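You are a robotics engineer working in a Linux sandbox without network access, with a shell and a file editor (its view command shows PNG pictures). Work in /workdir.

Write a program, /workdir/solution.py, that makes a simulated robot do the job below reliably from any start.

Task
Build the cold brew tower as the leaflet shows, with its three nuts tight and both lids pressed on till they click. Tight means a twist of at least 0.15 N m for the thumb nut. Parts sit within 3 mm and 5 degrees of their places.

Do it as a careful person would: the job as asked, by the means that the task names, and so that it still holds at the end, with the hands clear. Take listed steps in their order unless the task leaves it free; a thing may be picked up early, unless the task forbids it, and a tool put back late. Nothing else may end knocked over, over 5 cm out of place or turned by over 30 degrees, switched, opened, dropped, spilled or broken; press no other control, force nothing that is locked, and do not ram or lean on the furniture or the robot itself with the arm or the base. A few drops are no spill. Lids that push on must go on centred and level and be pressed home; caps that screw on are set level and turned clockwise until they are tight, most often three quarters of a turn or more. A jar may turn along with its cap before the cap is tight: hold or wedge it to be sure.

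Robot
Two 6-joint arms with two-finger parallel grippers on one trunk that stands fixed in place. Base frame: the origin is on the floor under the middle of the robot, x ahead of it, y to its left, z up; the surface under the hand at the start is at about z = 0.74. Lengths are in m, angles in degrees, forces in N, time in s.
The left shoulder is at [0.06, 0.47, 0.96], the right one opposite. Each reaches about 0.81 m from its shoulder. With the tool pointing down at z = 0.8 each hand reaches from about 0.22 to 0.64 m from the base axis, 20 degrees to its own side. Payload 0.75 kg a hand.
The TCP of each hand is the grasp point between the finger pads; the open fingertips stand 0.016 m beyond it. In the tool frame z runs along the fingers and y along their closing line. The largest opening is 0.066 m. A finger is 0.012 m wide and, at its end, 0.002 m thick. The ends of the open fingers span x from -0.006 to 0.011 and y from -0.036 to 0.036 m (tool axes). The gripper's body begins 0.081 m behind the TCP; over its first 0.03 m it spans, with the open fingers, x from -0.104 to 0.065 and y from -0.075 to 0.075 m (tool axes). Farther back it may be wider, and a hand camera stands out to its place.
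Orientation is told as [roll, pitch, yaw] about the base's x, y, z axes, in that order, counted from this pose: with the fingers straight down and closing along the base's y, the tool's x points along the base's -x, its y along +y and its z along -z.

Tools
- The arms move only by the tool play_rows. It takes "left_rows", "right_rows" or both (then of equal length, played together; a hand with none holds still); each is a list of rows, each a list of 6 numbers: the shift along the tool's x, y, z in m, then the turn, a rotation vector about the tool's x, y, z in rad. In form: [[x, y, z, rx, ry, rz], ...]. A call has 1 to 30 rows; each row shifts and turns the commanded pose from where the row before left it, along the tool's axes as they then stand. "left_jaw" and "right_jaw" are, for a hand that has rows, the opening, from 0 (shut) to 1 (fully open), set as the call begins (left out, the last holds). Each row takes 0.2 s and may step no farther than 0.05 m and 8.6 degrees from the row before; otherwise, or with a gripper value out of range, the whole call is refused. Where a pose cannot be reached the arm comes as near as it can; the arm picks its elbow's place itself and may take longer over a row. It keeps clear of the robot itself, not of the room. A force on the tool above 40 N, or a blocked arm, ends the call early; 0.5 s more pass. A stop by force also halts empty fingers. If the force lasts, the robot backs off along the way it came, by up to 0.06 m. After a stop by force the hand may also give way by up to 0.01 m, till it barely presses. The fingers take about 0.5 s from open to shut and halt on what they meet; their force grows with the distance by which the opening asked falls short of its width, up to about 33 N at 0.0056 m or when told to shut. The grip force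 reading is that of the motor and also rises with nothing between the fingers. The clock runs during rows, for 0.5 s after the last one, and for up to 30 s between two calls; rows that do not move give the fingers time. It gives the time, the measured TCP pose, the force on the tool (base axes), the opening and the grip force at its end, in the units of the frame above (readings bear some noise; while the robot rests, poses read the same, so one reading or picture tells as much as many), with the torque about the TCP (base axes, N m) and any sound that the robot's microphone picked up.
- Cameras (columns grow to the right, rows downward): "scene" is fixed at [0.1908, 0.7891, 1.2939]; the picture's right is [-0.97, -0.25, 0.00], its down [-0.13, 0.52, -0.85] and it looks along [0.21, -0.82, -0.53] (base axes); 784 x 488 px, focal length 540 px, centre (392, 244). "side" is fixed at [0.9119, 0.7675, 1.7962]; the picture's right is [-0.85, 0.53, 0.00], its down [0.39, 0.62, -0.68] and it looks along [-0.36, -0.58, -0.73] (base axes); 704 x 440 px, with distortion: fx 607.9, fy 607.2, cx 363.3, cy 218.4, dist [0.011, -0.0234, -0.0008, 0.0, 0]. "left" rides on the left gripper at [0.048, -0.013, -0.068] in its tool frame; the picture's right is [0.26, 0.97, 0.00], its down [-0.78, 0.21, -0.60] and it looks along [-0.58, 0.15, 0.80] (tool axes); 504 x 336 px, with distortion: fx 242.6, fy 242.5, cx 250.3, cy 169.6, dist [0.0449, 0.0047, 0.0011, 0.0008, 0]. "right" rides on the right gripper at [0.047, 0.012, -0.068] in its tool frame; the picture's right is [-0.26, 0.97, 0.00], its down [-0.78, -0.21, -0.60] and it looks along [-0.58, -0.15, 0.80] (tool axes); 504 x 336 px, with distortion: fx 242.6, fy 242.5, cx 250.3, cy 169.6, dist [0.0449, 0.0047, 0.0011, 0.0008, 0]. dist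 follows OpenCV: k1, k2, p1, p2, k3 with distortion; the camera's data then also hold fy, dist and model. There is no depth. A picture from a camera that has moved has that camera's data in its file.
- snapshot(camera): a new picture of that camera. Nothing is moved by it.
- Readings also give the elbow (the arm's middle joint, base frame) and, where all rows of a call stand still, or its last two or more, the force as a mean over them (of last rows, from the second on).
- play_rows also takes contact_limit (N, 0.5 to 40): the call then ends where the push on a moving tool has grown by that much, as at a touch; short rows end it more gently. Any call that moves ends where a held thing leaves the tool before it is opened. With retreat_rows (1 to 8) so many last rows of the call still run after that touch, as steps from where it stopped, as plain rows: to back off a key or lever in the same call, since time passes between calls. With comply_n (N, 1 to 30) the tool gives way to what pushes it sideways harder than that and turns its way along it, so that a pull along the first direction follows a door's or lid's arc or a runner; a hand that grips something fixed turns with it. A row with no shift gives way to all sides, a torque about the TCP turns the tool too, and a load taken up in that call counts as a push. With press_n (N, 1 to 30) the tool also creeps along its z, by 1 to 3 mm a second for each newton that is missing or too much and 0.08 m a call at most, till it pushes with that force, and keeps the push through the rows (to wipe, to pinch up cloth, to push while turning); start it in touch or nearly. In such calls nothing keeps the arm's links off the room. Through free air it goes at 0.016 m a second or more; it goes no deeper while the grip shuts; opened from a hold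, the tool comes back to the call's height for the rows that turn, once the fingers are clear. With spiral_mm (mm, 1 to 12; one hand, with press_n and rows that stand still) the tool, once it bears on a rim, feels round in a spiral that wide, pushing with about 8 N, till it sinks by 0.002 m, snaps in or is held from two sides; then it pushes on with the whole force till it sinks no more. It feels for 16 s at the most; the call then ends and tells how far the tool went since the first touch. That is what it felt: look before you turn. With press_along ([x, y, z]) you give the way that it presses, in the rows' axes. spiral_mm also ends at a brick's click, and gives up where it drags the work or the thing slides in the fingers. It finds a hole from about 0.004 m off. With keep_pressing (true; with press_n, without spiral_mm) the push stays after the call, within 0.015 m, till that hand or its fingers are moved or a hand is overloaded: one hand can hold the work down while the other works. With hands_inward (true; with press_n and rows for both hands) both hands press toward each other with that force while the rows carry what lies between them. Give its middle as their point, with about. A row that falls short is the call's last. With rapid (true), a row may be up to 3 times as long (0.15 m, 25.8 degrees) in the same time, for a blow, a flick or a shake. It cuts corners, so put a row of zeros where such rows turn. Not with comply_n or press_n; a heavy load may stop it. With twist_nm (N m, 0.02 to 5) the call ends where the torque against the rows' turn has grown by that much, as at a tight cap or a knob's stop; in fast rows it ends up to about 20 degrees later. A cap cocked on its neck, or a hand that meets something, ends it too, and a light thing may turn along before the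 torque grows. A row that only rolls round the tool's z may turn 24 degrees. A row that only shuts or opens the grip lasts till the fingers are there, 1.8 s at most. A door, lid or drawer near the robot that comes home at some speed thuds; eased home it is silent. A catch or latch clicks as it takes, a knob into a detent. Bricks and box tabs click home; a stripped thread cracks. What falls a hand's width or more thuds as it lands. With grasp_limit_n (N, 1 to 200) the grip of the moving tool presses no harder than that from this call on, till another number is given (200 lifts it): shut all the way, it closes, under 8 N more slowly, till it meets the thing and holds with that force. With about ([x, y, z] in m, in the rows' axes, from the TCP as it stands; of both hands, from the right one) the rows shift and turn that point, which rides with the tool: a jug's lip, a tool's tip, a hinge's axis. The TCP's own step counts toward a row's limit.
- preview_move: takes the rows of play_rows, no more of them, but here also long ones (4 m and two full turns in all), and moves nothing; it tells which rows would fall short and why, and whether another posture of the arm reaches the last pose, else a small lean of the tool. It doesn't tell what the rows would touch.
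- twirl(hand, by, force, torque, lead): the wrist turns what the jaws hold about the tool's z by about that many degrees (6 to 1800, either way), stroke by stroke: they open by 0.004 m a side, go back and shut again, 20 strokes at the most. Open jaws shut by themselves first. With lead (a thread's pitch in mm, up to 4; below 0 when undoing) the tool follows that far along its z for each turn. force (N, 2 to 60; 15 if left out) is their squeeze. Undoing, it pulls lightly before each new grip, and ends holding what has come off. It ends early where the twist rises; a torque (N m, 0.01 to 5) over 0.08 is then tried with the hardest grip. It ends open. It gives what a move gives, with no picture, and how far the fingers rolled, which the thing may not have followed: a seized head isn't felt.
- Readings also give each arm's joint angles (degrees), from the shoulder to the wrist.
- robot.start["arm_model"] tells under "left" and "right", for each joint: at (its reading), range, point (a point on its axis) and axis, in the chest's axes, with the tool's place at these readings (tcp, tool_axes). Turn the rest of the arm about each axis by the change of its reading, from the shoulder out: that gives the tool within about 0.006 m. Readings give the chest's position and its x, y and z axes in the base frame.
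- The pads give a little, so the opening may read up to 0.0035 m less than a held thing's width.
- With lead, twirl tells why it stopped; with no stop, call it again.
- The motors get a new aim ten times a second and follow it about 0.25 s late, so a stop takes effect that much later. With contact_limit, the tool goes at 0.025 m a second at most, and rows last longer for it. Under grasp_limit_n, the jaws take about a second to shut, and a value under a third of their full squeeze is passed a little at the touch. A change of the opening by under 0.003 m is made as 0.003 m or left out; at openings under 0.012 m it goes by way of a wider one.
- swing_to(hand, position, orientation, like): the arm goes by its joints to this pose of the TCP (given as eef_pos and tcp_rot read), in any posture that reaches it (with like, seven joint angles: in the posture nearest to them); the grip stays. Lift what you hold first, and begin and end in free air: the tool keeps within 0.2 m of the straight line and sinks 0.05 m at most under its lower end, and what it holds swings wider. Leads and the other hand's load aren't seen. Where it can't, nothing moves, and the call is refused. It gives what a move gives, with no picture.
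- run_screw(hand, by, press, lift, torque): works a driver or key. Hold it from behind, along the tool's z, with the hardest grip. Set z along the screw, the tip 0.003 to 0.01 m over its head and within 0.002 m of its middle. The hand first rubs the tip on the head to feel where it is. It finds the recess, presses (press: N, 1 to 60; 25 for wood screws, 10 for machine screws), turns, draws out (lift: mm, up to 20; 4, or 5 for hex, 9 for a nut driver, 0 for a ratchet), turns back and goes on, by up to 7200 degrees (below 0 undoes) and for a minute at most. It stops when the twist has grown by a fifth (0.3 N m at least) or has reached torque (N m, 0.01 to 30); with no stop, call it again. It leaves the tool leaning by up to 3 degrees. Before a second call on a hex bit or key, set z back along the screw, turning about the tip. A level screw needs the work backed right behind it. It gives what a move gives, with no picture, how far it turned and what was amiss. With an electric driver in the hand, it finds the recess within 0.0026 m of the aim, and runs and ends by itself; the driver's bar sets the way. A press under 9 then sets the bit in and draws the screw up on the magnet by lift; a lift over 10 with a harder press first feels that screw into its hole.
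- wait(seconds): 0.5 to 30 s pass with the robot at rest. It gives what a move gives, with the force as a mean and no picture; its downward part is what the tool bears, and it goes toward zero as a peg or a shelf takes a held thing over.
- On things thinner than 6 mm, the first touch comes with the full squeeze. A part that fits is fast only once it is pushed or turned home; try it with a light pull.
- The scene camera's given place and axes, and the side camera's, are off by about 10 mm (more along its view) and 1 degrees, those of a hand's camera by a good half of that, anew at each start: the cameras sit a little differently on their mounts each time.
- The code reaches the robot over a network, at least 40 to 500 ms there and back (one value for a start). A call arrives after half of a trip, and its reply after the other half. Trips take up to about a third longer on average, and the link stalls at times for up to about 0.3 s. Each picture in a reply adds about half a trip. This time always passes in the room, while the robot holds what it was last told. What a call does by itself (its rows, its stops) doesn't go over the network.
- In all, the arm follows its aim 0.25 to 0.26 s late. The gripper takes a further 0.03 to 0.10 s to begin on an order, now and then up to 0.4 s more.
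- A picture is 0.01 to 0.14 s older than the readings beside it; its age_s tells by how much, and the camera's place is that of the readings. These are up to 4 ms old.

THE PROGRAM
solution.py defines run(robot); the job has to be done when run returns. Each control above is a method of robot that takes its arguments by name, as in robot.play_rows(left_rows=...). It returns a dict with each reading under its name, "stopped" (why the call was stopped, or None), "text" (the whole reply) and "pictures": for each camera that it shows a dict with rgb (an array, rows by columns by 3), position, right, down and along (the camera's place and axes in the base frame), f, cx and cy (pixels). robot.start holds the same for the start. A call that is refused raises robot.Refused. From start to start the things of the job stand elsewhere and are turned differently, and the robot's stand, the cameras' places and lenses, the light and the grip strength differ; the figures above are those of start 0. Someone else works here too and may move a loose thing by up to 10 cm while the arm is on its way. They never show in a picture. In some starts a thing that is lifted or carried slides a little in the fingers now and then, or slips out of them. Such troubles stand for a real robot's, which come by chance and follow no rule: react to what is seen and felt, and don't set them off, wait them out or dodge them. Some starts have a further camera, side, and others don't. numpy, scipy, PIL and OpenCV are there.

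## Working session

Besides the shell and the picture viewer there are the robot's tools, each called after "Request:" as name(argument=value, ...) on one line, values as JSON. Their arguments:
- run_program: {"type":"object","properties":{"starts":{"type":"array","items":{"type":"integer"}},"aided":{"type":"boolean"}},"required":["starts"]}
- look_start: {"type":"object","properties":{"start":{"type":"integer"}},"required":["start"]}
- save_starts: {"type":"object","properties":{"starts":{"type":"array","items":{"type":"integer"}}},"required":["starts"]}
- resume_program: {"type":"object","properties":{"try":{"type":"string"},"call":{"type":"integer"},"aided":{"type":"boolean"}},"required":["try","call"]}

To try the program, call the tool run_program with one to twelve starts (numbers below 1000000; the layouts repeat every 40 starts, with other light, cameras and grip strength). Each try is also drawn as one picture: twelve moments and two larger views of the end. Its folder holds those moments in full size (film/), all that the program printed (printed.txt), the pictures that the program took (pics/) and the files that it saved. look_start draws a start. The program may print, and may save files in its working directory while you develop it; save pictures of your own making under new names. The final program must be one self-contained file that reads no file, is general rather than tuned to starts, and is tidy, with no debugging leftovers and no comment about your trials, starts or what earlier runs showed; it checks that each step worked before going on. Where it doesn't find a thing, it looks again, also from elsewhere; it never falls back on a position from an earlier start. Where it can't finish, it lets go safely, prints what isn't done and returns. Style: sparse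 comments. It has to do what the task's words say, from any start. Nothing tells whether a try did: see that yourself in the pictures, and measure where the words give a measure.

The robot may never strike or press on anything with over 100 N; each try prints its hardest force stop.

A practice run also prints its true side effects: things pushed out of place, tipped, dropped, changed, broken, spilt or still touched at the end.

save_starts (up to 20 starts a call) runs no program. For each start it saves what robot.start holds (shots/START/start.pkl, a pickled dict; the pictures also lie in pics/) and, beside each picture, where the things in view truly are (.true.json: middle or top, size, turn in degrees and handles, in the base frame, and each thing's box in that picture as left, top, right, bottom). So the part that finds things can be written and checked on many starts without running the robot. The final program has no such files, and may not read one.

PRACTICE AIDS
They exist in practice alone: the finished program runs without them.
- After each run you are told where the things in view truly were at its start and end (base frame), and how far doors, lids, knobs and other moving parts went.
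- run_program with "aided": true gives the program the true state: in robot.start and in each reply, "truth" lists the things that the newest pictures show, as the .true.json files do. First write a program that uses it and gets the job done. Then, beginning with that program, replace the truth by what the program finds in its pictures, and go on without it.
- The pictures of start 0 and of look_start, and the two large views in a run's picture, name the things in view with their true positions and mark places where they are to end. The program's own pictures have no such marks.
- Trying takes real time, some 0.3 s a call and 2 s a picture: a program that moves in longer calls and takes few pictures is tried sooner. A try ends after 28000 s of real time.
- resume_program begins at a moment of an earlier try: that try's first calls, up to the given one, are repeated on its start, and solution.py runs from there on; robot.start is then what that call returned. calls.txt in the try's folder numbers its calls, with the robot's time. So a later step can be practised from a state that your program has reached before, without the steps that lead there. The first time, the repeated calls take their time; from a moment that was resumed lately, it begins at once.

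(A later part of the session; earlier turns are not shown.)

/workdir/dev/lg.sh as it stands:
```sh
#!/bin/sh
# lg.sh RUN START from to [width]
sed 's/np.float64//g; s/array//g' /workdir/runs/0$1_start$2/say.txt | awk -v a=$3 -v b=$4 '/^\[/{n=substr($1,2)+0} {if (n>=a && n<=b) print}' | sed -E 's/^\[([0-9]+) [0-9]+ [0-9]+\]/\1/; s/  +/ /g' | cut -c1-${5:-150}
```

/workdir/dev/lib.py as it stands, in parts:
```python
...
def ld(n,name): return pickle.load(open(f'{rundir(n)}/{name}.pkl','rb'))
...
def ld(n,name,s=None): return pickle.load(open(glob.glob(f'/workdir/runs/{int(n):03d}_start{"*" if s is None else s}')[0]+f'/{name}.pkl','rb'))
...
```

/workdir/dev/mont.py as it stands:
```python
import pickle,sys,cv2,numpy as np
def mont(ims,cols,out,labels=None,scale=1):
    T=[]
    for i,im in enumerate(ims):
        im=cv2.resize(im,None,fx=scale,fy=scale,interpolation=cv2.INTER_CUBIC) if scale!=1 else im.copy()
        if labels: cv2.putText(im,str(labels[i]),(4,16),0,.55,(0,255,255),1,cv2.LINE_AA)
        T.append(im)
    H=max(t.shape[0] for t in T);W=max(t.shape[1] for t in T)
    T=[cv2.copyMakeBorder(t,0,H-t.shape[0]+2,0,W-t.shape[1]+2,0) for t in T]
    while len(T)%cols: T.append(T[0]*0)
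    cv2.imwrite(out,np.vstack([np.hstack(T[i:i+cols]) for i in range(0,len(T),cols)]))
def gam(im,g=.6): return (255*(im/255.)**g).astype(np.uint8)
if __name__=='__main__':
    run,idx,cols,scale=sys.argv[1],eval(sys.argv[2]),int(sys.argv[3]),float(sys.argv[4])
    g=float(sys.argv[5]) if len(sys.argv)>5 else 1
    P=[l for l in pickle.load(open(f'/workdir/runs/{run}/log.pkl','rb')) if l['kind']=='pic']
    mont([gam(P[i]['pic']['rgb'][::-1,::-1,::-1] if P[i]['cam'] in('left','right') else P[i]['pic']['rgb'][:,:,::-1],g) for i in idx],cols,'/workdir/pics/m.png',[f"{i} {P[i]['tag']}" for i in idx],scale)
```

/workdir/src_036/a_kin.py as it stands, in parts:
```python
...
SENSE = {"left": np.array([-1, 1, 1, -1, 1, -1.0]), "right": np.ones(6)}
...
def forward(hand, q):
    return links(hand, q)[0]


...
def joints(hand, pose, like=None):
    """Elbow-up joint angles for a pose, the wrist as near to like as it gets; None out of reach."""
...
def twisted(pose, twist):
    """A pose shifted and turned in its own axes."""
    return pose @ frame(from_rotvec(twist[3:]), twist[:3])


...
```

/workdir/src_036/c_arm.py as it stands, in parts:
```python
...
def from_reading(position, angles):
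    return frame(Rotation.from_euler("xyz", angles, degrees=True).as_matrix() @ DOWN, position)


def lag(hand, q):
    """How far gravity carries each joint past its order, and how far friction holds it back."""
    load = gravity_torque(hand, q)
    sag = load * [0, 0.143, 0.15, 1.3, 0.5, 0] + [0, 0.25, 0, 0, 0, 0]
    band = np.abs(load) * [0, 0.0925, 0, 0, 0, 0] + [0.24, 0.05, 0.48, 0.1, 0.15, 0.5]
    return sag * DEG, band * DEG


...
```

```bash
cd /workdir/dev; cat > m11.py <<'EOF'
from lib import *
import sys
r,s,a,z=map(int,sys.argv[1:5]); h=sys.argv[5] if len(sys.argv)>5 else 'right'
for c in ld(r,'calls',s):
    if a<=c[0]<=z:
        o=c[3]; rows=c[2].get(h+'_rows'); print(c[0],c[1],len(rows) if rows else '',np.array(rows).sum(0)[:3]*1000 if rows else '', c[2].get(h+'_jaw',''),c[2].get('camera',''), o.get(h+'_eef_pos'),o.get(h+'_joint angles'),o.get(h+'_wrist_force'),o.get(h+'_wrist_torque'),o.get(h+'_grip_width'), [k for k in o if 'joints allow' in k])
EOF
python3 m11.py 36 235 1806 1821;  python3 m11.py 36 235 1871 1884; python3 - <<'EOF'
from lib import *
b=ld(36,'cp_18',235)
for a in b.arms: print(a.hand,np.degrees(a.offset),a.fingers*1000)
EOF
```

```text
1806 snapshot    right None None None None None []
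1807 play_rows 1 [0. 0. 0.] 0.5151515151515151  [0.4999, -0.5301, 0.8669] [-14.8, 46.7, 0.0, 61.5, 16.2, 103.8, -141.1] [-8.4, 1.2, 0.5] [-0.02, -0.08, -0.08] 0.034 ["right joints allow a turn about the tool's z of"]
1808 play_rows 7 [-88.7  -7.4  -9.8]   [0.4633, -0.4696, 0.9088] [-6.0, 23.7, 0.0, 88.6, 12.3, 83.2, -142.3] [6.3, -1.9, -0.4] [0.04, 0.05, -0.05] 0.034 ["right joints allow a turn about the tool's z of"]
1809 play_rows 7 [18.8  3.1 51.7]   [0.4638, -0.4717, 0.8636] [-6.2, 27.5, 0.0, 91.8, 12.4, 76.4, -143.8] [1.9, 0.3, 1.6] [-0.09, 0.11, -0.01] 0.034 ["right joints allow a turn about the tool's z of"]
1810 snapshot    right None None None None None []
1811 play_rows 2 [ 2.2 -1.9  0.6]   [0.4644, -0.472, 0.8614] [-6.2, 27.6, 0.0, 91.9, 12.4, 75.8, -143.2] [-1.4, -0.3, 1.1] [0.03, 0.03, 0.08] 0.034 ["right joints allow a turn about the tool's z of"]
1812 play_rows 2 [ 0.6  1.  -1.3]   [0.4651, -0.4724, 0.8603] [-6.4, 27.7, 0.0, 92.2, 12.7, 75.2, -143.2] [2.9, 0.2, 1.1] [-0.02, 0.05, -0.02] 0.034 ["right joints allow a turn about the tool's z of"]
1813 play_rows 2 [ 0.1  0.1 -0.1]   [0.465, -0.4724, 0.8602] [-6.4, 27.7, 0.0, 92.2, 12.7, 75.2, -143.2] [0.8, -0.2, 0.2] [-0.06, -0.07, -0.02] 0.034 ["right joints allow a turn about the tool's z of"]
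1814 play_rows 2 [0. 0. 0.]   [0.4649, -0.4724, 0.8601] [-6.4, 27.7, 0.0, 92.2, 12.7, 75.2, -143.2] [1.1, -0.9, 0.7] [-0.06, -0.01, 0.01] 0.034 ["right joints allow a turn about the tool's z of"]
1815 play_rows 6 [ 4.5 -0.1 13.3]   [0.4653, -0.4728, 0.8444] [-6.5, 29.4, 0.0, 92.7, 12.9, 73.3, -144.2] [4.3, 0.1, 0.2] [-0.03, 0.09, -0.05] 0.034 ["right joints allow a turn about the tool's z of"]
1816 play_rows 2 [0. 0. 0.]   [0.465, -0.4728, 0.8439] [-6.5, 29.4, 0.0, 92.8, 12.9, 73.1, -143.9] [5.0, 1.4, 0.0] [-0.02, 0.0, 0.1] 0.034 ["right joints allow a turn about the tool's z of"]
1817 play_rows 2 [0. 0. 0.]   [0.4648, -0.4733, 0.8439] [-6.6, 29.4, 0.0, 92.8, 12.9, 73.1, -143.9] [3.7, 0.4, 0.8] [0.01, 0.07, 0.06] 0.034 ["right joints allow a turn about the tool's z of"]
1818 play_rows 2 [0. 0. 0.]   [0.4647, -0.4734, 0.8438] [-6.6, 29.3, 0.0, 92.9, 12.9, 73.1, -143.9] [3.3, -0.6, -0.1] [0.02, 0.03, 0.09] 0.034 ["right joints allow a turn about the tool's z of"]
1819 play_rows 1 [0. 0. 0.] 0.0  [0.4645, -0.4734, 0.8438] [-6.6, 29.3, 0.0, 92.9, 12.9, 73.1, -143.3] [1.9, 0.0, -0.5] [0.01, 0.01, 0.08] 0.0 ["right joints allow a turn about the tool's z of"]
1820 play_rows 1 [0. 0. 0.] 0.5151515151515151  [0.464, -0.4734, 0.8439] [-6.6, 29.3, 0.0, 92.9, 12.9, 73.2, -143.3] [0.4, -0.6, -1.0] [0.01, -0.05, 0.0] 0.034 ["right joints allow a turn about the tool's z of"]
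1821 play_rows 4 [  4.4 -19.1 -25.3]   [0.4848, -0.4718, 0.867] [-5.7, 30.8, 0.0, 85.2, 11.9, 79.5, -142.8] [-6.1, 0.7, -0.8] [0.03, -0.07, 0.0] 0.034 ["right joints allow a turn about the tool's z of"]
1871 snapshot    right None None None None None []
1872 play_rows 2 [-0.8 -0.6  3.5]   [0.4564, -0.4667, 0.8602] [8.4, 10.5, 0.0, 121.5, -28.9, 34.4, 72.0] [0.7, -0.1, 2.4] [-0.03, 0.04, 0.02] 0.034 ["right joints allow a turn about the tool's z of"]
1873 play_rows 2 [ 1.2  1.  -1.7]   [0.4539, -0.4666, 0.8568] [8.4, 10.5, 0.0, 122.3, -29.3, 33.6, 72.3] [1.1, 0.1, 0.0] [0.02, -0.09, 0.03] 0.034 ["right joints allow a turn about the tool's z of"]
1874 play_rows 2 [ 0.2  0.4 -0.1]   [0.4538, -0.4665, 0.8567] [8.4, 10.5, 0.0, 122.3, -29.2, 33.6, 72.3] [0.9, -0.2, 0.5] [-0.02, -0.03, 0.0] 0.034 ["right joints allow a turn about the tool's z of"]
1875 play_rows 2 [ 0.2  0.2 -0.1]   [0.4529, -0.4668, 0.8565] [8.4, 10.5, 0.0, 122.3, -29.2, 33.7, 72.3] [-0.2, -0.7, -0.8] [0.02, -0.03, 0.03] 0.034 ["right joints allow a turn about the tool's z of"]
1876 play_rows 6 [ 9.8 -2.1 18.4]   [0.4577, -0.4661, 0.8437] [8.4, 12.9, 0.0, 121.9, -31.1, 32.0, 73.8] [3.3, -0.1, 8.0] [-0.08, 0.19, 0.03] 0.034 ["right joints allow a turn about the tool's z of"]
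1877 play_rows 6 [-12.    2.1 -26.9]   [0.4542, -0.4661, 0.8633] [8.5, 10.0, 0.0, 121.2, -27.6, 35.7, 70.3] [4.9, 1.0, -2.2] [0.0, -0.04, 0.06] 0.034 ["right joints allow a turn about the tool's z of"]
1878 snapshot    right None None None None None []
1879 play_rows 2 [6.3 0.  7.7]   [0.4534, -0.4647, 0.8582] [9.6, 10.0, 0.0, 123.5, -33.9, 32.8, 77.4] [2.7, 0.8, 1.0] [-0.06, 0.05, -0.02] 0.034 ["right joints allow a turn about the tool's z of"]
1880 play_rows 2 [ 0.3  0.3 -0.1]   [0.4533, -0.4647, 0.8581] [9.6, 10.0, 0.0, 123.5, -34.0, 32.8, 77.4] [0.9, -0.2, 1.0] [-0.01, 0.06, 0.01] 0.034 ["right joints allow a turn about the tool's z of"]
1881 play_rows 2 [ 0.2  0.2 -0.1]   [0.4523, -0.4643, 0.8575] [9.7, 10.0, 0.0, 123.6, -34.1, 32.8, 77.6] [2.8, 0.3, 0.2] [0.0, 0.05, 0.04] 0.034 ["right joints allow a turn about the tool's z of"]
1882 play_rows 2 [ 0.1  0.2 -0.1]   [0.4522, -0.4642, 0.8574] [9.7, 10.0, 0.0, 123.6, -34.1, 32.8, 77.6] [2.4, 0.4, -0.2] [-0.01, -0.01, 0.03] 0.034 ["right joints allow a turn about the tool's z of"]
1883 play_rows 6 [10.3 -2.4 18. ]   [0.458, -0.4628, 0.8455] [9.7, 12.2, 0.0, 123.8, -37.1, 30.0, 80.3] [5.2, 0.9, 10.2] [-0.17, 0.2, 0.04] 0.0338 ["right joints allow a turn about the tool's z of"]
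1884 play_rows 1 [0. 0. 0.] 0.5151515151515151  [0.4579, -0.4629, 0.8454] [9.7, 12.2, 0.0, 123.8, -37.2, 30.0, 80.3] [5.5, 0.4, 10.1] [-0.18, 0.2, 0.1] 0.034 ["right joints allow a turn about the tool's z of"]
left [-0.63  0.41  0.37  2.02  0.23  0.85] [-0.11 -0.98 -1.55]
right [ 0.36  0.19  0.27 -1.03  0.6  -1.  ] [-1.19  0.03  0.43]
```

```bash
cd /workdir/dev; cat > m12.py <<'EOF'
from lib import *
import sys
def hist(r,s,h):
    aimed=None; out=[]
    for c in ld(r,'calls',s):
        n,name,kw,o=c
        if name=='snapshot': continue
        q=np.radians(np.delete(o[h+'_joint angles'],2))*SENSE[h]
        if name=='swing_to' and kw['hand']==h: aimed=from_reading(kw['position'],kw['orientation'])
        elif h+'_rows' in kw and aimed is not None:
            for row in kw[h+'_rows']: aimed=twisted(aimed,np.array(row))
        else: continue
        if o.get('stopped') or any('out of reach' in k for k in o): aimed=None; out.append((n,name,None,None,q,o)); continue
        qa=joints(h,aimed,q)
        if qa is None: continue
        exp=forward(h,qa+lag(h,q)[0])
        out.append((n,name,(forward(h,q)[:3,3]-exp[:3,3])*1000,np.degrees(q-qa-lag(h,q)[0]),q,o))
    return out
if __name__=='__main__':
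    r,s,a,z=map(int,sys.argv[1:5]); h=sys.argv[5]
    for n,name,d,dq,q,o in hist(r,s,h):
        if a<=n<=z: print(n,name,None if d is None else d.round(1),None if d is None else dq.round(1),np.degrees(q).round(),o[h+'_wrist_force'],o.get('stopped') or '')
EOF
python3 m12.py 36 235 1640 1815 right; dev=1; ./lg.sh 36 235 1652 1800 170
```

```text
1644 play_rows [-1.6  1.7 10.8] [ 0.1 -0.9 -0.4  0.3  0.1 -0.3] [57. 19. 75.  2. 65. -3.] [0.2, 0.7, 5.2] 
1645 play_rows [-1.8  2.6 11.1] [ 0.1 -0.9 -0.4  0.6 -0.1 -0.3] [57. 19. 75.  2. 64. -3.] [0.2, -0.5, 0.0] 
1646 play_rows [-2.  -0.7 -9.5] [ 0.1  0.5  0.8  0.1 -0.1 -0.3] [57. 19. 73.  2. 67. -3.] [0.1, -0.8, -2.2] 
1647 play_rows [-2.4 -1.5  1.6] [ 0.1 -0.8  0.9 -0.1 -0.4 -0.2] [57. 19. 69.  2. 71. -3.] [-3.2, -4.1, -2.7] 
1650 play_rows [ 4.9  1.7 -0.1] [-0.7  0.8 -0.9  0.5  0.1 -1.1] [63. -2. 86. -4. 69. 31.] [3.7, 5.8, 3.0] 
1651 play_rows [ 0.6 -4.1  2.3] [-0.5 -0.6  0.2  0.5  0.5 -0.9] [63.  5. 85. -4. 64. 32.] [-2.3, -4.4, -2.5] 
1654 play_rows [ 2.2  1.5 -0.9] [-0.1  0.5 -0.4 -0.1  0.   0.2] [63. -2. 86. -4. 69. 31.] [2.3, 4.7, 2.2] 
1655 play_rows [2.2 1.  0.2] [ 0.2  0.3 -0.4  0.4  0.2 -0.1] [-17.  -2. 148.  36.  24. -49.] [2.9, -0.2, -0.4] 
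1657 play_rows [-0.3  2.2  3.7] [ 0.2 -0.8  0.5  0.2 -0.   0.4] [ -22.   35.   96.   15.   83. -150.] [-4.5, 2.2, 0.6] 
1659 play_rows [0.  2.  3.3] [ 0.2 -0.7  0.4  0.2 -0.   0.4] [ -22.   35.   96.   15.   83. -150.] [-3.8, 3.0, 1.3] 
1660 play_rows [ 1.5  0.9 -2.3] [ 0.2  0.7 -0.5  0.1  0.2  0.1] [ -22.   28.  109.   15.   76. -152.] [4.4, -1.6, -2.1] 
1661 play_rows [ 1.6 -2.3 -1.8] [-0.3  0.7 -0.5  0.   0.1 -0.5] [ -21.   12.  125.   30.   55. -129.] [4.4, -1.7, -2.2] 
1662 play_rows [ 3.5 -2.5  4.6] [-0.2 -0.8 -0.2  0.1 -0.   0.1] [ -21.   20.  126.   34.   47. -135.] [1.3, -0.7, 1.6] 
1664 play_rows [ 3.8 -2.8  3.4] [-0.3 -0.5 -0.3  0.2 -0.1 -0. ] [ -21.   22.  126.   34.   45. -137.] [1.4, 0.1, 2.8] 
1665 play_rows [-1.3 -1.5  2.9] [-0.3 -0.7  0.4 -0.2  0.1  0.1] [ -21.   24.  126.   35.   44. -138.] [-2.6, 2.0, 2.8] 
1666 play_rows [ 4.9 -3.4  3.7] [-0.3 -0.5 -0.5  0.1  0.  -0.7] [ -21.   24.  126.   36.   44. -138.] [1.0, 0.1, 1.0] 
1667 play_rows [ 3.9 -3.   3.2] [-0.3 -0.5 -0.3  0.2 -0.1 -0.2] [ -21.   24.  126.   36.   44. -137.] [-0.6, -0.7, 3.4] 
1668 play_rows [-2.9  0.6 -4.1] [-0.1  0.6  0.4  0.1 -0.1 -0.2] [ -21.   12.  125.   30.   55. -128.] [-0.1, 0.3, -4.2] 
1670 play_rows [-4.2  0.5 -5.4] [-0.2  0.4  0.8  0.1 -0.4 -0.4] [ -21.    6.  122.   27.   63. -123.] [-0.5, 0.2, -3.9] 
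1671 play_rows [-0.5 -3.5  3.5] [-0.3 -0.9  0.8  0.1 -0.2 -0.5] [ 48.  22.  56.  24.  93. -68.] [-5.4, -7.1, -5.5] 
1672 play_rows [-0.1 -2.6  4.4] [-0.2 -0.7  0.4  0.   0.1  0.5] [ 48.  30.  49.  24.  92. -68.] [-5.9, -6.9, -2.9] 
1674 play_rows [ 0.6 -2.2  4.9] [-0.2 -0.8  0.4 -0.  -0.2 -0.5] [ 48.  30.  49.  24.  92. -68.] [-4.3, -3.8, -1.9] 
1675 play_rows [-1.   2.5 -5. ] [ 0.3  0.5  0.1 -0.  -0.2  0.1] [ 48.  30.  50.  24.  91. -69.] [7.1, 7.9, 3.1] 
1683 play_rows [ 2.6 -0.8 -4.5] [-0.3  0.5 -0.   0.1  0.   0.4] [ 48.  29.  53.  24.  89. -70.] [7.6, 7.3, 3.0] 
1684 play_rows [-1.4 -1.4  2.6] [-0.  -1.   1.2  0.2 -0.7 -0.6] [ 48.  29.  54.  24.  88. -70.] [0.2, -0.2, 0.1] 
1685 play_rows [ 1.8  0.9 -2.8] [-0.1  0.7 -0.6 -0.1  0.3  0.5] [ 48.  29.  55.  24.  87. -70.] [5.5, 7.2, 1.8] 
1686 play_rows [ 1.9  0.9 -2.8] [-0.1  0.7 -0.6 -0.   0.2  0.2] [ 48.  29.  56.  24.  87. -71.] [5.7, 5.9, 1.6] 
1694 play_rows [ 0.4 -3.6  3.9] [-0.3 -1.   0.9  0.1 -0.3 -0.4] [ 48.  29.  52.  24.  90. -69.] [-6.4, -7.7, -5.3] 
1702 play_rows [ 0.  -4.2  3. ] [-0.7 -0.8  0.6  1.4  0.2 -3.8] [ 64.  30.  49. -17.  93.  30.] [-3.0, -7.6, -5.4] 
1707 play_rows [-2.3 -1.7  2.7] [-0.3 -0.4 -0.   1.1  0.6 -3.4] [ 62.  34.  41. -12. 100.  27.] [-5.5, -9.4, -5.8] 
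1708 play_rows [ 2.2 -0.4 -7.6] [-0.8  1.2 -0.8  1.4  0.8 -3.7] [ 62.  34.  42. -11.  99.  27.] [4.7, 7.0, 1.3] 
1716 play_rows [-1.   1.7 -3.9] [-0.2  1.  -1.1  1.   0.9 -3.1] [ 62.  32.  45. -11.  95.  26.] [4.8, 10.4, 4.6] 
1717 play_rows [-4.5  4.3 -0.7] [ 0.1  0.7 -1.3  1.4  0.8 -3.4] [ 62.  32.  46. -10.  94.  25.] [3.4, 9.5, 5.5] 
1718 play_rows [-0.8  1.2  7.1] [-0.4 -0.4 -0.9  1.5  0.2 -3.6] [ 62.  32.  47. -11.  94.  26.] [-0.8, -0.9, 1.2] 
1719 play_rows [-0.7  1.3 15.5] [-0.4 -1.2 -0.9  1.3 -0.1 -3.5] [ 62.  32.  47. -11.  94.  26.] [2.6, 6.0, 11.8] 
1720 play_rows [-0.6  1.1 16.1] [-0.4 -1.3 -0.8  1.3 -0.2 -3.5] [ 62.  32.  47. -11.  94.  26.] [1.0, 3.8, 9.8] 
1721 play_rows [-0.3  1.1 17.4] [-0.3 -1.5 -0.8  1.  -0.3 -3.3] [ 62.  32.  47. -11.  94.  26.] [0.4, 1.9, 9.5] 
1722 play_rows [-4.7  2.8 15.2] [ 0.2 -1.2 -0.8  1.   0.1 -3.3] [ 62.  32.  46. -11.  94.  26.] [-3.8, -4.8, 5.4] 
1723 play_rows [-3.4  3.7 15.3] [ 0.1 -0.9 -1.3  1.1  0.2 -3.3] [ 62.  30.  50. -11.  91.  26.] [3.3, 7.6, 12.4] 
1724 play_rows [-4.9  1.2  7. ] [ 0.1 -0.6 -0.4  1.3  0.4 -2.9] [ 62.  33.  45. -11.  96.  26.] [-3.8, -5.5, -1.6] 
1733 play_rows [0.2 1.2 2. ] [-0.5  0.2 -0.8  1.6  0.3 -3.9] [ 62.  29.  52. -12.  88.  25.] [-0.6, 0.9, 1.3] 
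1734 play_rows [0.1 2.3 5.5] [-0.5  0.2 -1.6  1.5  0.6 -3.9] [ 62.  29.  53. -12.  88.  25.] [3.3, 7.2, 8.1] 
1735 play_rows [ 0.3  0.8 17.6] [-0.5 -1.3 -1.2  1.4  0.1 -3.7] [ 62.  28.  53. -12.  87.  25.] [0.3, 2.3, 8.9] 
1736 play_rows [ 1.7  1.9 17.4] [-0.6 -1.3 -1.1  1.3 -0.5 -3.5] [ 62.  28.  53. -12.  87.  25.] [4.4, 6.1, 12.7] 
1737 play_rows [ 1.8  1.7 17.6] [-0.5 -1.3 -1.1  1.1 -0.5 -3.3] [ 62.  28.  53. -12.  87.  26.] [0.9, 0.2, 9.0] 
1738 play_rows [-0.5  2.6 17.4] [-0.2 -1.3 -1.1  1.1 -0.3 -3.3] [ 62.  28.  53. -12.  88.  26.] [-2.5, -0.3, 7.3] 
1739 play_rows [-0.1  2.9 18. ] [-0.3 -1.3 -1.2  1.1 -0.4 -3.3] [ 62.  28.  53. -12.  88.  26.] [2.4, 4.8, 11.3] 
1740 play_rows [-0.8  3.  16.2] [-0.3 -1.1 -1.3  1.3 -0.1 -3.8] [ 62.  27.  56. -12.  85.  26.] [1.3, 3.6, 8.7] 
1741 play_rows [ 0.1 -0.9  6.2] [-0.5 -0.3 -0.8  1.2  0.5 -3.6] [ 62.  30.  51. -12.  90.  25.] [-3.8, -6.8, -2.2] 
1749 play_rows [ 0.7 -2.4  4.8] [-0.6 -0.6  0.   1.2  0.2 -2.8] [ 62.  30.  49. -12.  92.  22.] [-2.1, -6.5, -2.5] 
1750 play_rows [ 0.4 -2.9  1.9] [-0.8 -0.8  0.6  1.8 -0.2 -3.9] [ 65.  31.  49. -18.  92.  51.] [-2.3, -7.7, -3.8] 
1752 play_rows [ 1.6  1.  -5. ] [-0.7  0.8 -0.8  1.7  0.4 -3.9] [ 65.  31.  49. -18.  92.  52.] [2.2, 4.1, -0.7] 
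1753 play_rows [ 2.1 -0.2 -7.1] [-0.7  0.7 -0.1  1.3  0.  -3.5] [ 65.  31.  50. -18.  91.  52.] [4.3, 6.1, 0.6] 
1762 play_rows [ 1.4  2.4 -1.6] [-0.5  0.2 -0.3  1.3 -0.6 -3.1] [ 64.  28.  55. -18.  87.  51.] [3.9, 9.7, 3.0] 
1763 play_rows [-0.2 -0.3  5.6] [-0.6 -0.7 -0.2  1.6 -0.2 -3.5] [ 64.  29.  54. -18.  88.  51.] [-2.4, -3.6, -2.6] 
1764 play_rows [ 2.   2.6 -1.8] [-0.6  0.3 -0.3  1.6 -0.7 -3.4] [ 64.  28.  55. -18.  87.  51.] [5.4, 10.8, 3.6] 
1765 play_rows [ 0.7 -0.3  6.6] [-0.6 -1.3  0.7  1.5 -1.2 -3.4] [ 65.  28.  55. -18.  87.  51.] [1.1, 1.8, 2.4] 
1766 play_rows [ 0.8 -1.1  6.5] [-0.7 -1.4  0.9  1.5 -1.3 -3.4] [ 65.  28.  55. -18.  87.  51.] [-1.1, -2.0, 1.4] 
1767 play_rows [ 0.7 -1.   7. ] [-0.6 -1.3  0.6  1.4 -1.  -3.4] [ 65.  28.  55. -18.  87.  51.] [-2.4, -5.9, -0.8] 
1768 play_rows [ 1.7  1.6 -0.6] [-0.6 -0.1  0.1  1.4 -0.9 -3.7] [ 65.  28.  58. -18.  85.  52.] [5.1, 10.0, 4.5] 
1769 play_rows [ 1.4  1.  13.3] [-0.5 -1.4 -0.3  1.1 -0.8 -3.7] [ 65.  28.  58. -19.  85.  52.] [0.4, 0.8, 3.2] 
1778 play_rows [1.  3.2 0.6] [-0.4  0.3 -0.7  1.2 -0.4 -3.1] [ 64.  28.  58. -17.  84.  48.] [5.6, 11.9, 4.6] 
1779 play_rows [1.5 3.4 0.8] [-0.4  0.3 -0.7  1.1 -0.5 -3.1] [ 64.  28.  58. -17.  84.  48.] [1.3, 3.0, 0.9] 
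1780 play_rows [-2.1 -1.6  2.9] [-0.4 -0.5  0.   1.4  0.4 -3. ] [ 64.  28.  55. -16.  87.  45.] [-3.7, -8.4, -3.1] 
1781 play_rows [-2.6 -2.1  3.9] [-0.3 -1.   0.8  1.3 -0.2 -3. ] [ 64.  29.  51. -15.  91.  40.] [-3.9, -8.9, -3.5] 
1786 play_rows [ 3.   1.5 -0.8] [-1.8  1.2 -1.7  4.3  1.8 -5.4] [57. -3. 89.  6. 56.  4.] [3.4, 5.8, 3.0] 
1787 play_rows [ 5.5 -2.3  0.1] [-2.4  0.8 -1.4  5.4  2.1 -7.5] [57. -3. 98.  7. 47.  3.] [3.3, 4.3, 1.9] 
1790 play_rows [ 4.7 -2.3 -1.2] [-2.3  0.7 -1.   5.4  1.7 -7.4] [57. -3. 99.  7. 46.  3.] [3.8, 3.4, 0.5] 
1791 play_rows [ 1.9 -2.8 -2.5] [-1.9  0.6 -0.6  4.2  1.9 -5.7] [55. -3. 88. 10. 58. -1.] [-0.7, -1.9, -3.1] 
1792 play_rows [ 0.3 -2.6  3.8] [-0.7  0.7 -2.1  1.3  2.2 -3. ] [57. 34. 39.  2. 98.  0.] [-5.7, -8.6, -5.0] 
1794 play_rows [ 2.   1.  -5.5] [-0.7  2.3 -3.1  1.7  2.5 -3.4] [57. 34. 39.  2. 98.  0.] [6.1, 10.2, 4.0] 
1795 play_rows [ 2.2  0.3 -5.9] [-0.7  1.7 -1.9  1.5  1.6 -3.5] [57. 33. 43.  2. 95.  0.] [4.5, 5.4, 1.1] 
1796 play_rows [-0.2  0.4  7.9] [-0.4  0.2 -1.8  1.2  1.3 -3. ] [57. 32. 46.  2. 93.  0.] [4.6, 7.1, 9.4] 
1797 play_rows [-0.7 -0.4 14.1] [-0.4 -0.7 -1.4  1.2  1.  -3. ] [57. 32. 46.  2. 93.  0.] [-1.1, -1.1, 6.1] 
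1798 play_rows [-0.9  0.  20.1] [-0.4 -1.  -2.   1.3  1.2 -3. ] [57. 32. 46.  2. 93.  0.] [-2.6, -3.9, 7.5] 
1799 play_rows [ 0.1  0.9 25.7] [-0.4 -1.3 -2.6  1.2  1.2 -3. ] [57. 32. 46.  2. 93.  0.] [-3.0, -2.7, 11.4] 
1800 play_rows [ 0.3 -1.   4.4] [-0.6  0.7 -2.   1.5  1.8 -3.5] [57. 34. 41.  2. 96.  0.] [-0.3, -1.1, -0.5] 
1801 play_rows [ 1.3 -0.7  3.5] [-0.6  0.8 -2.   1.3  1.6 -3.2] [57. 34. 41.  2. 96.  0.] [3.7, 6.0, 2.0] 
1802 play_rows [ 1.3  1.4 -3.3] [-0.6  1.8 -2.4  1.5  2.1 -2.9] [ 56.  27.  46.   3. 100.  -2.] [4.6, 6.6, 2.2] 
1803 play_rows [21.5  1.8  2. ] [ 1.8  3.5 -5.7 -6.5  1.6  5.7] [-20.  -1. 140.  62.  32. -93.] [5.7, -2.1, -1.3] 
1805 play_rows [21.4  4.1  5.1] [ 1.7  4.6 -9.7 -0.6  5.5  1.4] [ -15.   47.   62.   16.  104. -141.] [-5.6, 1.1, 1.2] 
1807 play_rows [20.9  3.9  4.4] [ 1.7  4.7 -9.7 -0.7  5.6  1.4] [ -15.   47.   62.   16.  104. -141.] [-8.4, 1.2, 0.5] 
1808 play_rows [20.1  3.3 -3. ] [ 1.2  4.7 -6.7 -0.8  3.3 -0.3] [  -6.   24.   89.   12.   83. -142.] [6.3, -1.9, -0.4] 
1809 play_rows [21.6  4.   6.4] [ 1.4  3.1 -6.8 -1.2  3.9 -0.1] [  -6.   28.   92.   12.   76. -144.] [1.9, 0.3, 1.6] 
1811 play_rows [20.2  3.9  6.1] [ 1.4  3.  -6.6 -1.2  3.9 -0.5] [  -6.   28.   92.   12.   76. -143.] [-1.4, -0.3, 1.1] 
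1812 play_rows [20.6  4.7  2.9] [ 1.5  3.5 -6.7 -1.2  3.7  0. ] [  -6.   28.   92.   13.   75. -143.] [2.9, 0.2, 1.1] 
1813 play_rows [20.6  4.9  2.9] [ 1.6  3.5 -6.7 -1.3  3.8  0. ] [  -6.   28.   92.   13.   75. -143.] [0.8, -0.2, 0.2] 
1814 play_rows [20.6  4.9  2.9] [ 1.6  3.5 -6.7 -1.3  3.8 -0. ] [  -6.   28.   92.   13.   75. -143.] [1.1, -0.9, 0.7] 
1815 play_rows [20.6  4.5  1.5] [ 1.5  3.7 -6.8 -1.2  3.9 -0. ] [  -6.   29.   93.   13.   73. -144.] [4.3, 0.1, 0.2] 
1652 tower 0.67 [0.71 0.61] [464. 372.] [1.2 1.1 0.77] [ 0.08 -0.01 0.14] 0.44 arms [ 0.13 -0.13 0.88]
1652 CHECK tank 0.98 [-0. -0.34 0.23] [0.22 0.21]
1652 CHECKPOINT 17
1652 ===== pale lid
1658 inspect pale lid 1.18 [ 0.19 0.26 -0.17] [ 364.39 -498.08 742.93]
1658 plan pale lid right 0.5 (0.0, 25, 0.015, ([ -21., 24., 126., 34., 45., -139.]))
1663 last look 0.98 1.07 [-0.57 0.39 -0.15]
1665 reach [ 1.01 -0.87 0.81] [-2.6 2. 2.8]
1666 reach [0.09 0.29 0.3 ] [1. 0.1 1. ]
1667 grip 57.5 [-0.78 0.89 -0.1 ]
1669 in hand 1 [1.14] 1.17 [191.] pad [-0.15 1.53 0.25] foot [-0.22 1.71 0.27] [-0.23 -0.7 0.1 ] 57.5 arms [0. 0. 0.]
1669 bring 0.36 [[48.0, 30.0, 50.0, 23.0, 92.0, -70.0], [48.0, 30.0, 55.0, 23.0, 88.0, -71.0]]
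1673 in hand 1 [1.1] 1.12 [191.] pad [ 0.03 0.13 -0.14] foot [ 0.06 0.17 -0.14] [ 0.07 -0.16 -0.03] 57.5 arms [0. 0. 0.]
1675 viewpoints 117 doubt 0.077 best 0.072
1682 in hand 3 [0.91 0.85 0.84] 0.84 [191. 157. 126.] pad [-0.04 -0.03 0.01] foot [-0.14 -0.02 0.01] [-0.39 -0.03 0.12] 57.5 arms [-2.13 3.28 -1.51]
1682 gauge 393/472 574/1027 256/509 [0.29 0.66 0.47] tower [-2.63 0.27 -0.15] [ 0.03 0.02 -0.33] local [-0.15 1.21 0.13] foot [-0.07 -0.19 0.14]
1682 off [ 3.15 -3.39 20.27] 0.2 0.34
1686 probed [ 0.02 0.08 11.2 ] [ 0.31 0.25 -7.69] [5.7 5.9 1.6]
1693 in hand 7 [0.55 0.63 0.45 0.61 0.35 0.46 0.64] 0.56 [197. 81. 170.] pad [ 0.18 -0. 2.89] foot [-2.04 1.5 3.4 ] [-10.1 -7.38 5.07] 58.1 arms [-2.13 1.6 -2.23]
1693 gauge 305/448 312/988 256/537 [0.32 0.48 0.58] tower [ 0.09 -1.77 0.11] [ 0.05 0.05 -0.24] local [1.5 0.41 0.84] foot [ 0.03 0.01 -0. ]
1693 in? [ 0.54 5.02 12.46]
1701 in hand 7 [0.88 0.85 0.75 0.82 0.45 0.45 0.77] 0.74 [197. 171. 85.] pad [-0.05 -0.06 -0.08] foot [-0.05 -0.04 -0.08] [0.12 0.06 0.88] 58.1 arms [-2.35 0.16 -2.44]
1701 gauge 361/454 219/1042 296/507 [0.35 0.67 0.62] tower [-2.09 -1.54 -0.85] [ 0.03 -0.03 0.19] local [-0.98 0.47 -0.06] foot [-0.05 -0.01 0.02]
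1701 off [ 0.16 1.85 21.77] 13.7 0.18
1701 bring 0.19 [[65.0, 31.0, 49.0, -19.0, 93.0, 32.0], [65.0, 30.0, 55.0, -19.0, 89.0, 33.0]]
1703 in hand 1 [0.94] 0.99 [179.] pad [-0.15 0.43 0.79] foot [0.28 1.45 1.06] [ 2.58 -5.41 -0.61] 57.2 arms [0. 0. 0.]
1703 making room
1708 viewpoints 77 doubt 0.121 best 0.117
1715 in hand 7 [0.89 0.84 0.78 0.8 0.49 0.46 0.8 ] 0.79 [178. 112. 96.] pad [ 0.07 -0.63 -0.1 ] foot [ 0.25 -0.69 -0.1 ] [0.91 0.4 0.38] 57.0 arms [-0.8 -0.87 -1.92]
1715 gauge 303/389 180/864 288/496 [0.5 0.51 0.66] tower [ 2.59 0.42 -0.3 ] [0.01 0.01 0.57] local [-0.77 -0.27 0.07] foot [-0.04 -0.14 0.11]
1715 off [-3.85 -2.56 18.85] 2.1 0.2
1723 probed [-1.96 1.57 15.12] [-1.44 1.11 7.03] [ 3.3 7.6 12.4]
1723 in? [1.86 7.02 1.32]
1724 viewpoints 81 doubt 0.107 best 0.101
1732 in hand 3 [0.9 0.88 0.85] 0.76 [182. 96. 102.] pad [-0.05 -0.02 0.23] foot [ 0.04 -0.63 0.16] [ 0.27 3.26 -0.56] 57.0 arms [-0.49 -0.18 -2. ]
1732 gauge 305/378 211/963 283/534 [0.32 0.68 0.46] tower [ 2.3 0.73 -0.25] [ 0.01 -0.01 -0.13] local [ 0.1 -0.32 0.19] foot [-0.02 -0.04 0.03]
1732 off [-3.56 -1.58 15.38] 4.7 0.2
1740 probed [-1.4 1.82 14.41] [-2.05 0.99 6.65] [1.3 3.6 8.7]
1740 in? [2.34 6.64 1.07]
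1748 in hand 7 [0.83 0.82 0.8 0.54 0.69 0.35 0.8 ] 0.75 [189. 141. 95.] pad [-0.26 0.33 1.02] foot [ 0.12 -0.71 0.88] [ 1.87 6.18 -0.89] 56.7 arms [-0.72 0.23 -1.41]
1748 gauge 324/428 221/991 251/499 [0.4 0.42 0.63] tower [0.46 1.13 0.45] [-0.01 -0.04 -0.33] local [-0.36 -0.02 0.09] foot [ 0.04 0.09 -0.08]
1748 off [-2.16 -1.26 14.43] 8.1 0.23
1749 bring 0.24 [[66.0, 31.0, 49.0, -21.0, 93.0, 54.0], [66.0, 30.0, 55.0, -21.0, 88.0, 56.0]]
1751 in hand 1 [0.95] 0.97 [189.] pad [ 0.01 -0.02 0.02] foot [0.07 0. 0.02] [ 0.29 -0.14 -0.12] 56.7 arms [0. 0. 0.]
1753 viewpoints 72 doubt 0.129 best 0.129
1761 in hand 7 [0.88 0.85 0.79 0.55 0.48 0.55 0.79] 0.8 [190. 90. 98.] pad [ 0.01 -0.09 0.09] foot [ 0.05 -0.13 0.08] [ 0.22 0.23 -0.09] 56.7 arms [ 0.36 -1.16 -1.68]
1761 gauge 300/377 215/902 235/464 [0.24 0.53 0.62] tower [-0.04 -2.07 -0.18] [0.04 0.02 0.18] local [-0.72 -0.51 -0.34] foot [ 0.01 0.14 -0.07]
1761 off [-0.32 1.27 18.56] 1.5 0.25
1769 probed [-0.81 1.44 12.84] [-1.25 1.28 -7.33] [0.4 0.8 3.2]
1777 in hand 1 [0.9] 0.88 [186. 96. 98.] pad [-0.03 -0.23 -0.02] foot [-0.02 0.04 0.03] [ 0.06 -1.6 -0.33] 56.7 arms [-0.26 -1.17 -1.7 ]
1777 gauge 290/379 445/751 254/482 [0.46 0.57 0.52] tower [-0.76 0.31 0.13] [-0. -0.07 0.12] local [-1.14 -0. 1.32] foot [-0.03 -0.41 0.22]
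1777 in? [ 0.71 -8.27 0.92]
1778 lower -2 [0.45 1.09 1.54] [ 5.6 11.9 4.6]
1788 tower 0.73 [0.8 0.64] [246. 221.] [2.44 0.82 0.4 ] [-0.02 -0.03 0.26] 0.28 arms [-0.44 -0.21 1.59]
1788 CHECK pale lid 1.09 [0.3 0.48 0.81] [-0.77 -0.64]
1788 press right 1.26 9
1793 tower 0.83 [0.83] [247.] [-0.52 -0.42 -0.76] [-0. -0.05 -0.1 ] 0.24 arms [0. 0. 0.]
1796 force 3 [-0.05 -0.25 0.56] [4.6 7.1 9.4] 
1797 force 6 [-0.73 -0.96 0.38] [-1.1 -1.1 6.1] 
1798 force 9 [-1.1 -1.1 -0.09] [-2.6 -3.9 7.5] 
1799 ODD play_rows {'heard': 'snap'}
1799 force 12 [-0.68 -0.35 -0.34] [-3. -2.7 11.4] snap
1800 CHECKPOINT 18
1800 ===== needle
```

```bash
cd /workdir/dev; cat > m13.py <<'EOF'
from m12 import *
import os
for r in map(int,sys.argv[1:]):
  for d in sorted(glob.glob(f'/workdir/runs/{r:03d}_start*')):
    s=int(d.split('start')[-1])
    if not os.path.exists(d+'/calls.pkl'): continue
    for h in ('left','right'):
        H=[x for x in hist(r,s,h) if x[2] is not None]
        ex=np.array([np.maximum(np.abs(dq)-np.degrees(lag(h,q)[1]),0) for n,_,_,dq,q,_ in H]); N=np.array([x[0] for x in H])
        m=ex.max(1); run=ndimage.minimum_filter1d(m,9)>0.8
        lab,k=ndimage.label(ndimage.binary_dilation(run,iterations=4))
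        print(r,s,h,'n',len(H),'swings',sum(x[1]=='swing_to' for x in H),'median',np.median(m).round(2),[(int(N[lab==i][0]),int(N[lab==i][-1]),float(np.median(m[lab==i]).round(1))) for i in range(1,k+1)])
EOF
OMP_NUM_THREADS=1 python3 m13.py 36 35; python3 - <<'EOF'
from lib import *
for c in ld(36,'calls',235):
    if c[0] in (1702,): print(c)
EOF
```

```text
36 224 left n 647 swings 16 median 0.2 []
36 224 right n 758 swings 41 median 0.21 []
36 225 left n 294 swings 12 median 0.34 [(362, 370, 2.4), (397, 405, 2.7), (470, 478, 2.7), (503, 511, 2.7), (538, 547, 2.4), (588, 596, 2.6)]
36 225 right n 227 swings 12 median 0.19 []
36 226 left n 544 swings 21 median 0.3 []
36 226 right n 693 swings 22 median 0.26 []
36 227 left n 711 swings 18 median 0.2 []
36 227 right n 608 swings 25 median 0.19 []
36 228 left n 694 swings 20 median 0.22 []
36 228 right n 670 swings 19 median 0.21 []
36 229 left n 720 swings 26 median 0.26 []
36 229 right n 663 swings 29 median 0.26 []
36 230 left n 816 swings 21 median 0.25 []
36 230 right n 762 swings 25 median 0.25 []
36 231 left n 679 swings 12 median 0.26 []
36 231 right n 762 swings 33 median 0.25 []
36 232 left n 616 swings 20 median 0.21 []
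36 232 right n 599 swings 19 median 0.2 []
36 233 left n 244 swings 13 median 0.22 []
36 233 right n 400 swings 15 median 0.18 []
36 234 left n 649 swings 19 median 0.21 []
36 234 right n 611 swings 23 median 0.21 []
36 235 left n 655 swings 28 median 0.23 []
36 235 right n 829 swings 21 median 0.32 [(1702, 2048, 5.1)]
35 212 left n 627 swings 24 median 0.19 []
35 212 right n 600 swings 15 median 0.2 []
35 213 left n 534 swings 23 median 0.27 []
35 213 right n 653 swings 26 median 0.2 []
35 214 left n 543 swings 21 median 0.23 []
35 214 right n 726 swings 22 median 0.19 []
35 215 left n 633 swings 13 median 0.27 []
35 215 right n 634 swings 18 median 0.18 []
35 216 left n 602 swings 19 median 0.19 []
35 216 right n 622 swings 27 median 0.24 []
35 217 left n 656 swings 14 median 0.22 []
35 217 right n 633 swings 27 median 0.23 []
35 218 left n 649 swings 25 median 0.24 []
35 218 right n 663 swings 30 median 0.23 []
35 219 left n 671 swings 20 median 0.19 []
35 219 right n 637 swings 25 median 0.26 []
35 220 left n 743 swings 16 median 0.21 []
35 220 right n 836 swings 21 median 0.22 []
35 221 left n 683 swings 26 median 0.23 []
35 221 right n 608 swings 24 median 0.2 []
35 222 left n 650 swings 16 median 0.23 []
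35 222 right n 673 swings 18 median 0.22 []
35 223 left n 795 swings 24 median 0.2 []
35 223 right n 808 swings 26 median 0.18 []
(1702, 'play_rows', {'right_rows': [[0.002, 0.0002, 0.0007, 0.0053, 0.0192, 0.042], [0.0007, 0.0008, 0.0026, 0.0102, 0.0348, 0.078], [0.001, 0.0011, 0.0032, 0.0225, 0.0493, 0.1167], [0.0008, 0.0008, 0.0026, 0.03, 0.0449, 0.1167], [0.0007, 0.0007, 0.0019, 0.0368, 0.0396, 0.1168], [0.0004, 0.0005, 0.0014, 0.0425, 0.033, 0.1168], [0.0003, 0.0004, 0.0007, 0.0471, 0.0258, 0.1169], [0.0001, 0.0003, 0.0001, 0.0506, 0.0178, 0.1169], [-0.0001, 0.0002, -0.0005, 0.0526, 0.0095, 0.1169], [-0.0002, 0.0002, -0.0012, 0.0533, 0.001, 0.117], [-0.0005, 0.0002, -0.0017, 0.0527, -0.0074, 0.117], [-0.0006, 0.0002, -0.0024, 0.0506, -0.0156, 0.1171], [-0.0009, 0.0002, -0.0029, 0.0475, -0.0233, 0.1171], [-0.0007, 0.0, -0.0027, 0.0289, -0.02, 0.0784], [-0.0003, 0.0002, -0.0009, 0.0142, -0.0102, 0.0388], [0.0, 0.0, 0.0, 0.0, 0.0, 0.0], [0.0, 0.0, 0.0, 0.0, 0.0, 0.0]]}, {'stopped': None, 'time': 3305.7, 'left_eef_pos': [0.2738, -0.0221, 1.0561], 'left_tcp_rot': [-9.5, -53.9, 0.8], 'left_wrist_force': [0.2, -0.3, 1.1], 'left_mean force': [-0.18, 0.58, 1.41], 'left_wrist_torque': [0.06, 0.05, 0.02], 'left_grip_width': 0.0656, 'left_grip_force': 0.0, 'left_joint angles': [83.3, 22.1, 0.0, 76.2, -55.1, 70.9, 93.4], 'left_elbow': [0.0799, 0.3031, 1.2162], 'right_eef_pos': [0.3386, -0.0234, 1.0567], 'right_tcp_rot': [-10.5, -15.2, 34.2], 'right_wrist_force': [-3.0, -7.6, -5.4], 'right_mean force': [-3.95, -8.6, -4.97], 'right_wrist_torque': [0.07, 0.0, 0.09], 'right_grip_width': 0.0572, 'right_grip_force': 18.8, 'right_joint angles': [64.3, 30.2, 0.0, 48.8, -16.6, 93.0, 29.5], 'right_elbow': [0.148, -0.288, 1.189], "right joints allow a turn about the tool's z of": [140.0, -200.0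], 'chest position': [-0.0001, -0.0, 0.96], 'chest axes': [[1.0, 0.0, 0.0], [0.0, 1.0, 0.0], [0.0, 0.0, 1.0]]})
```

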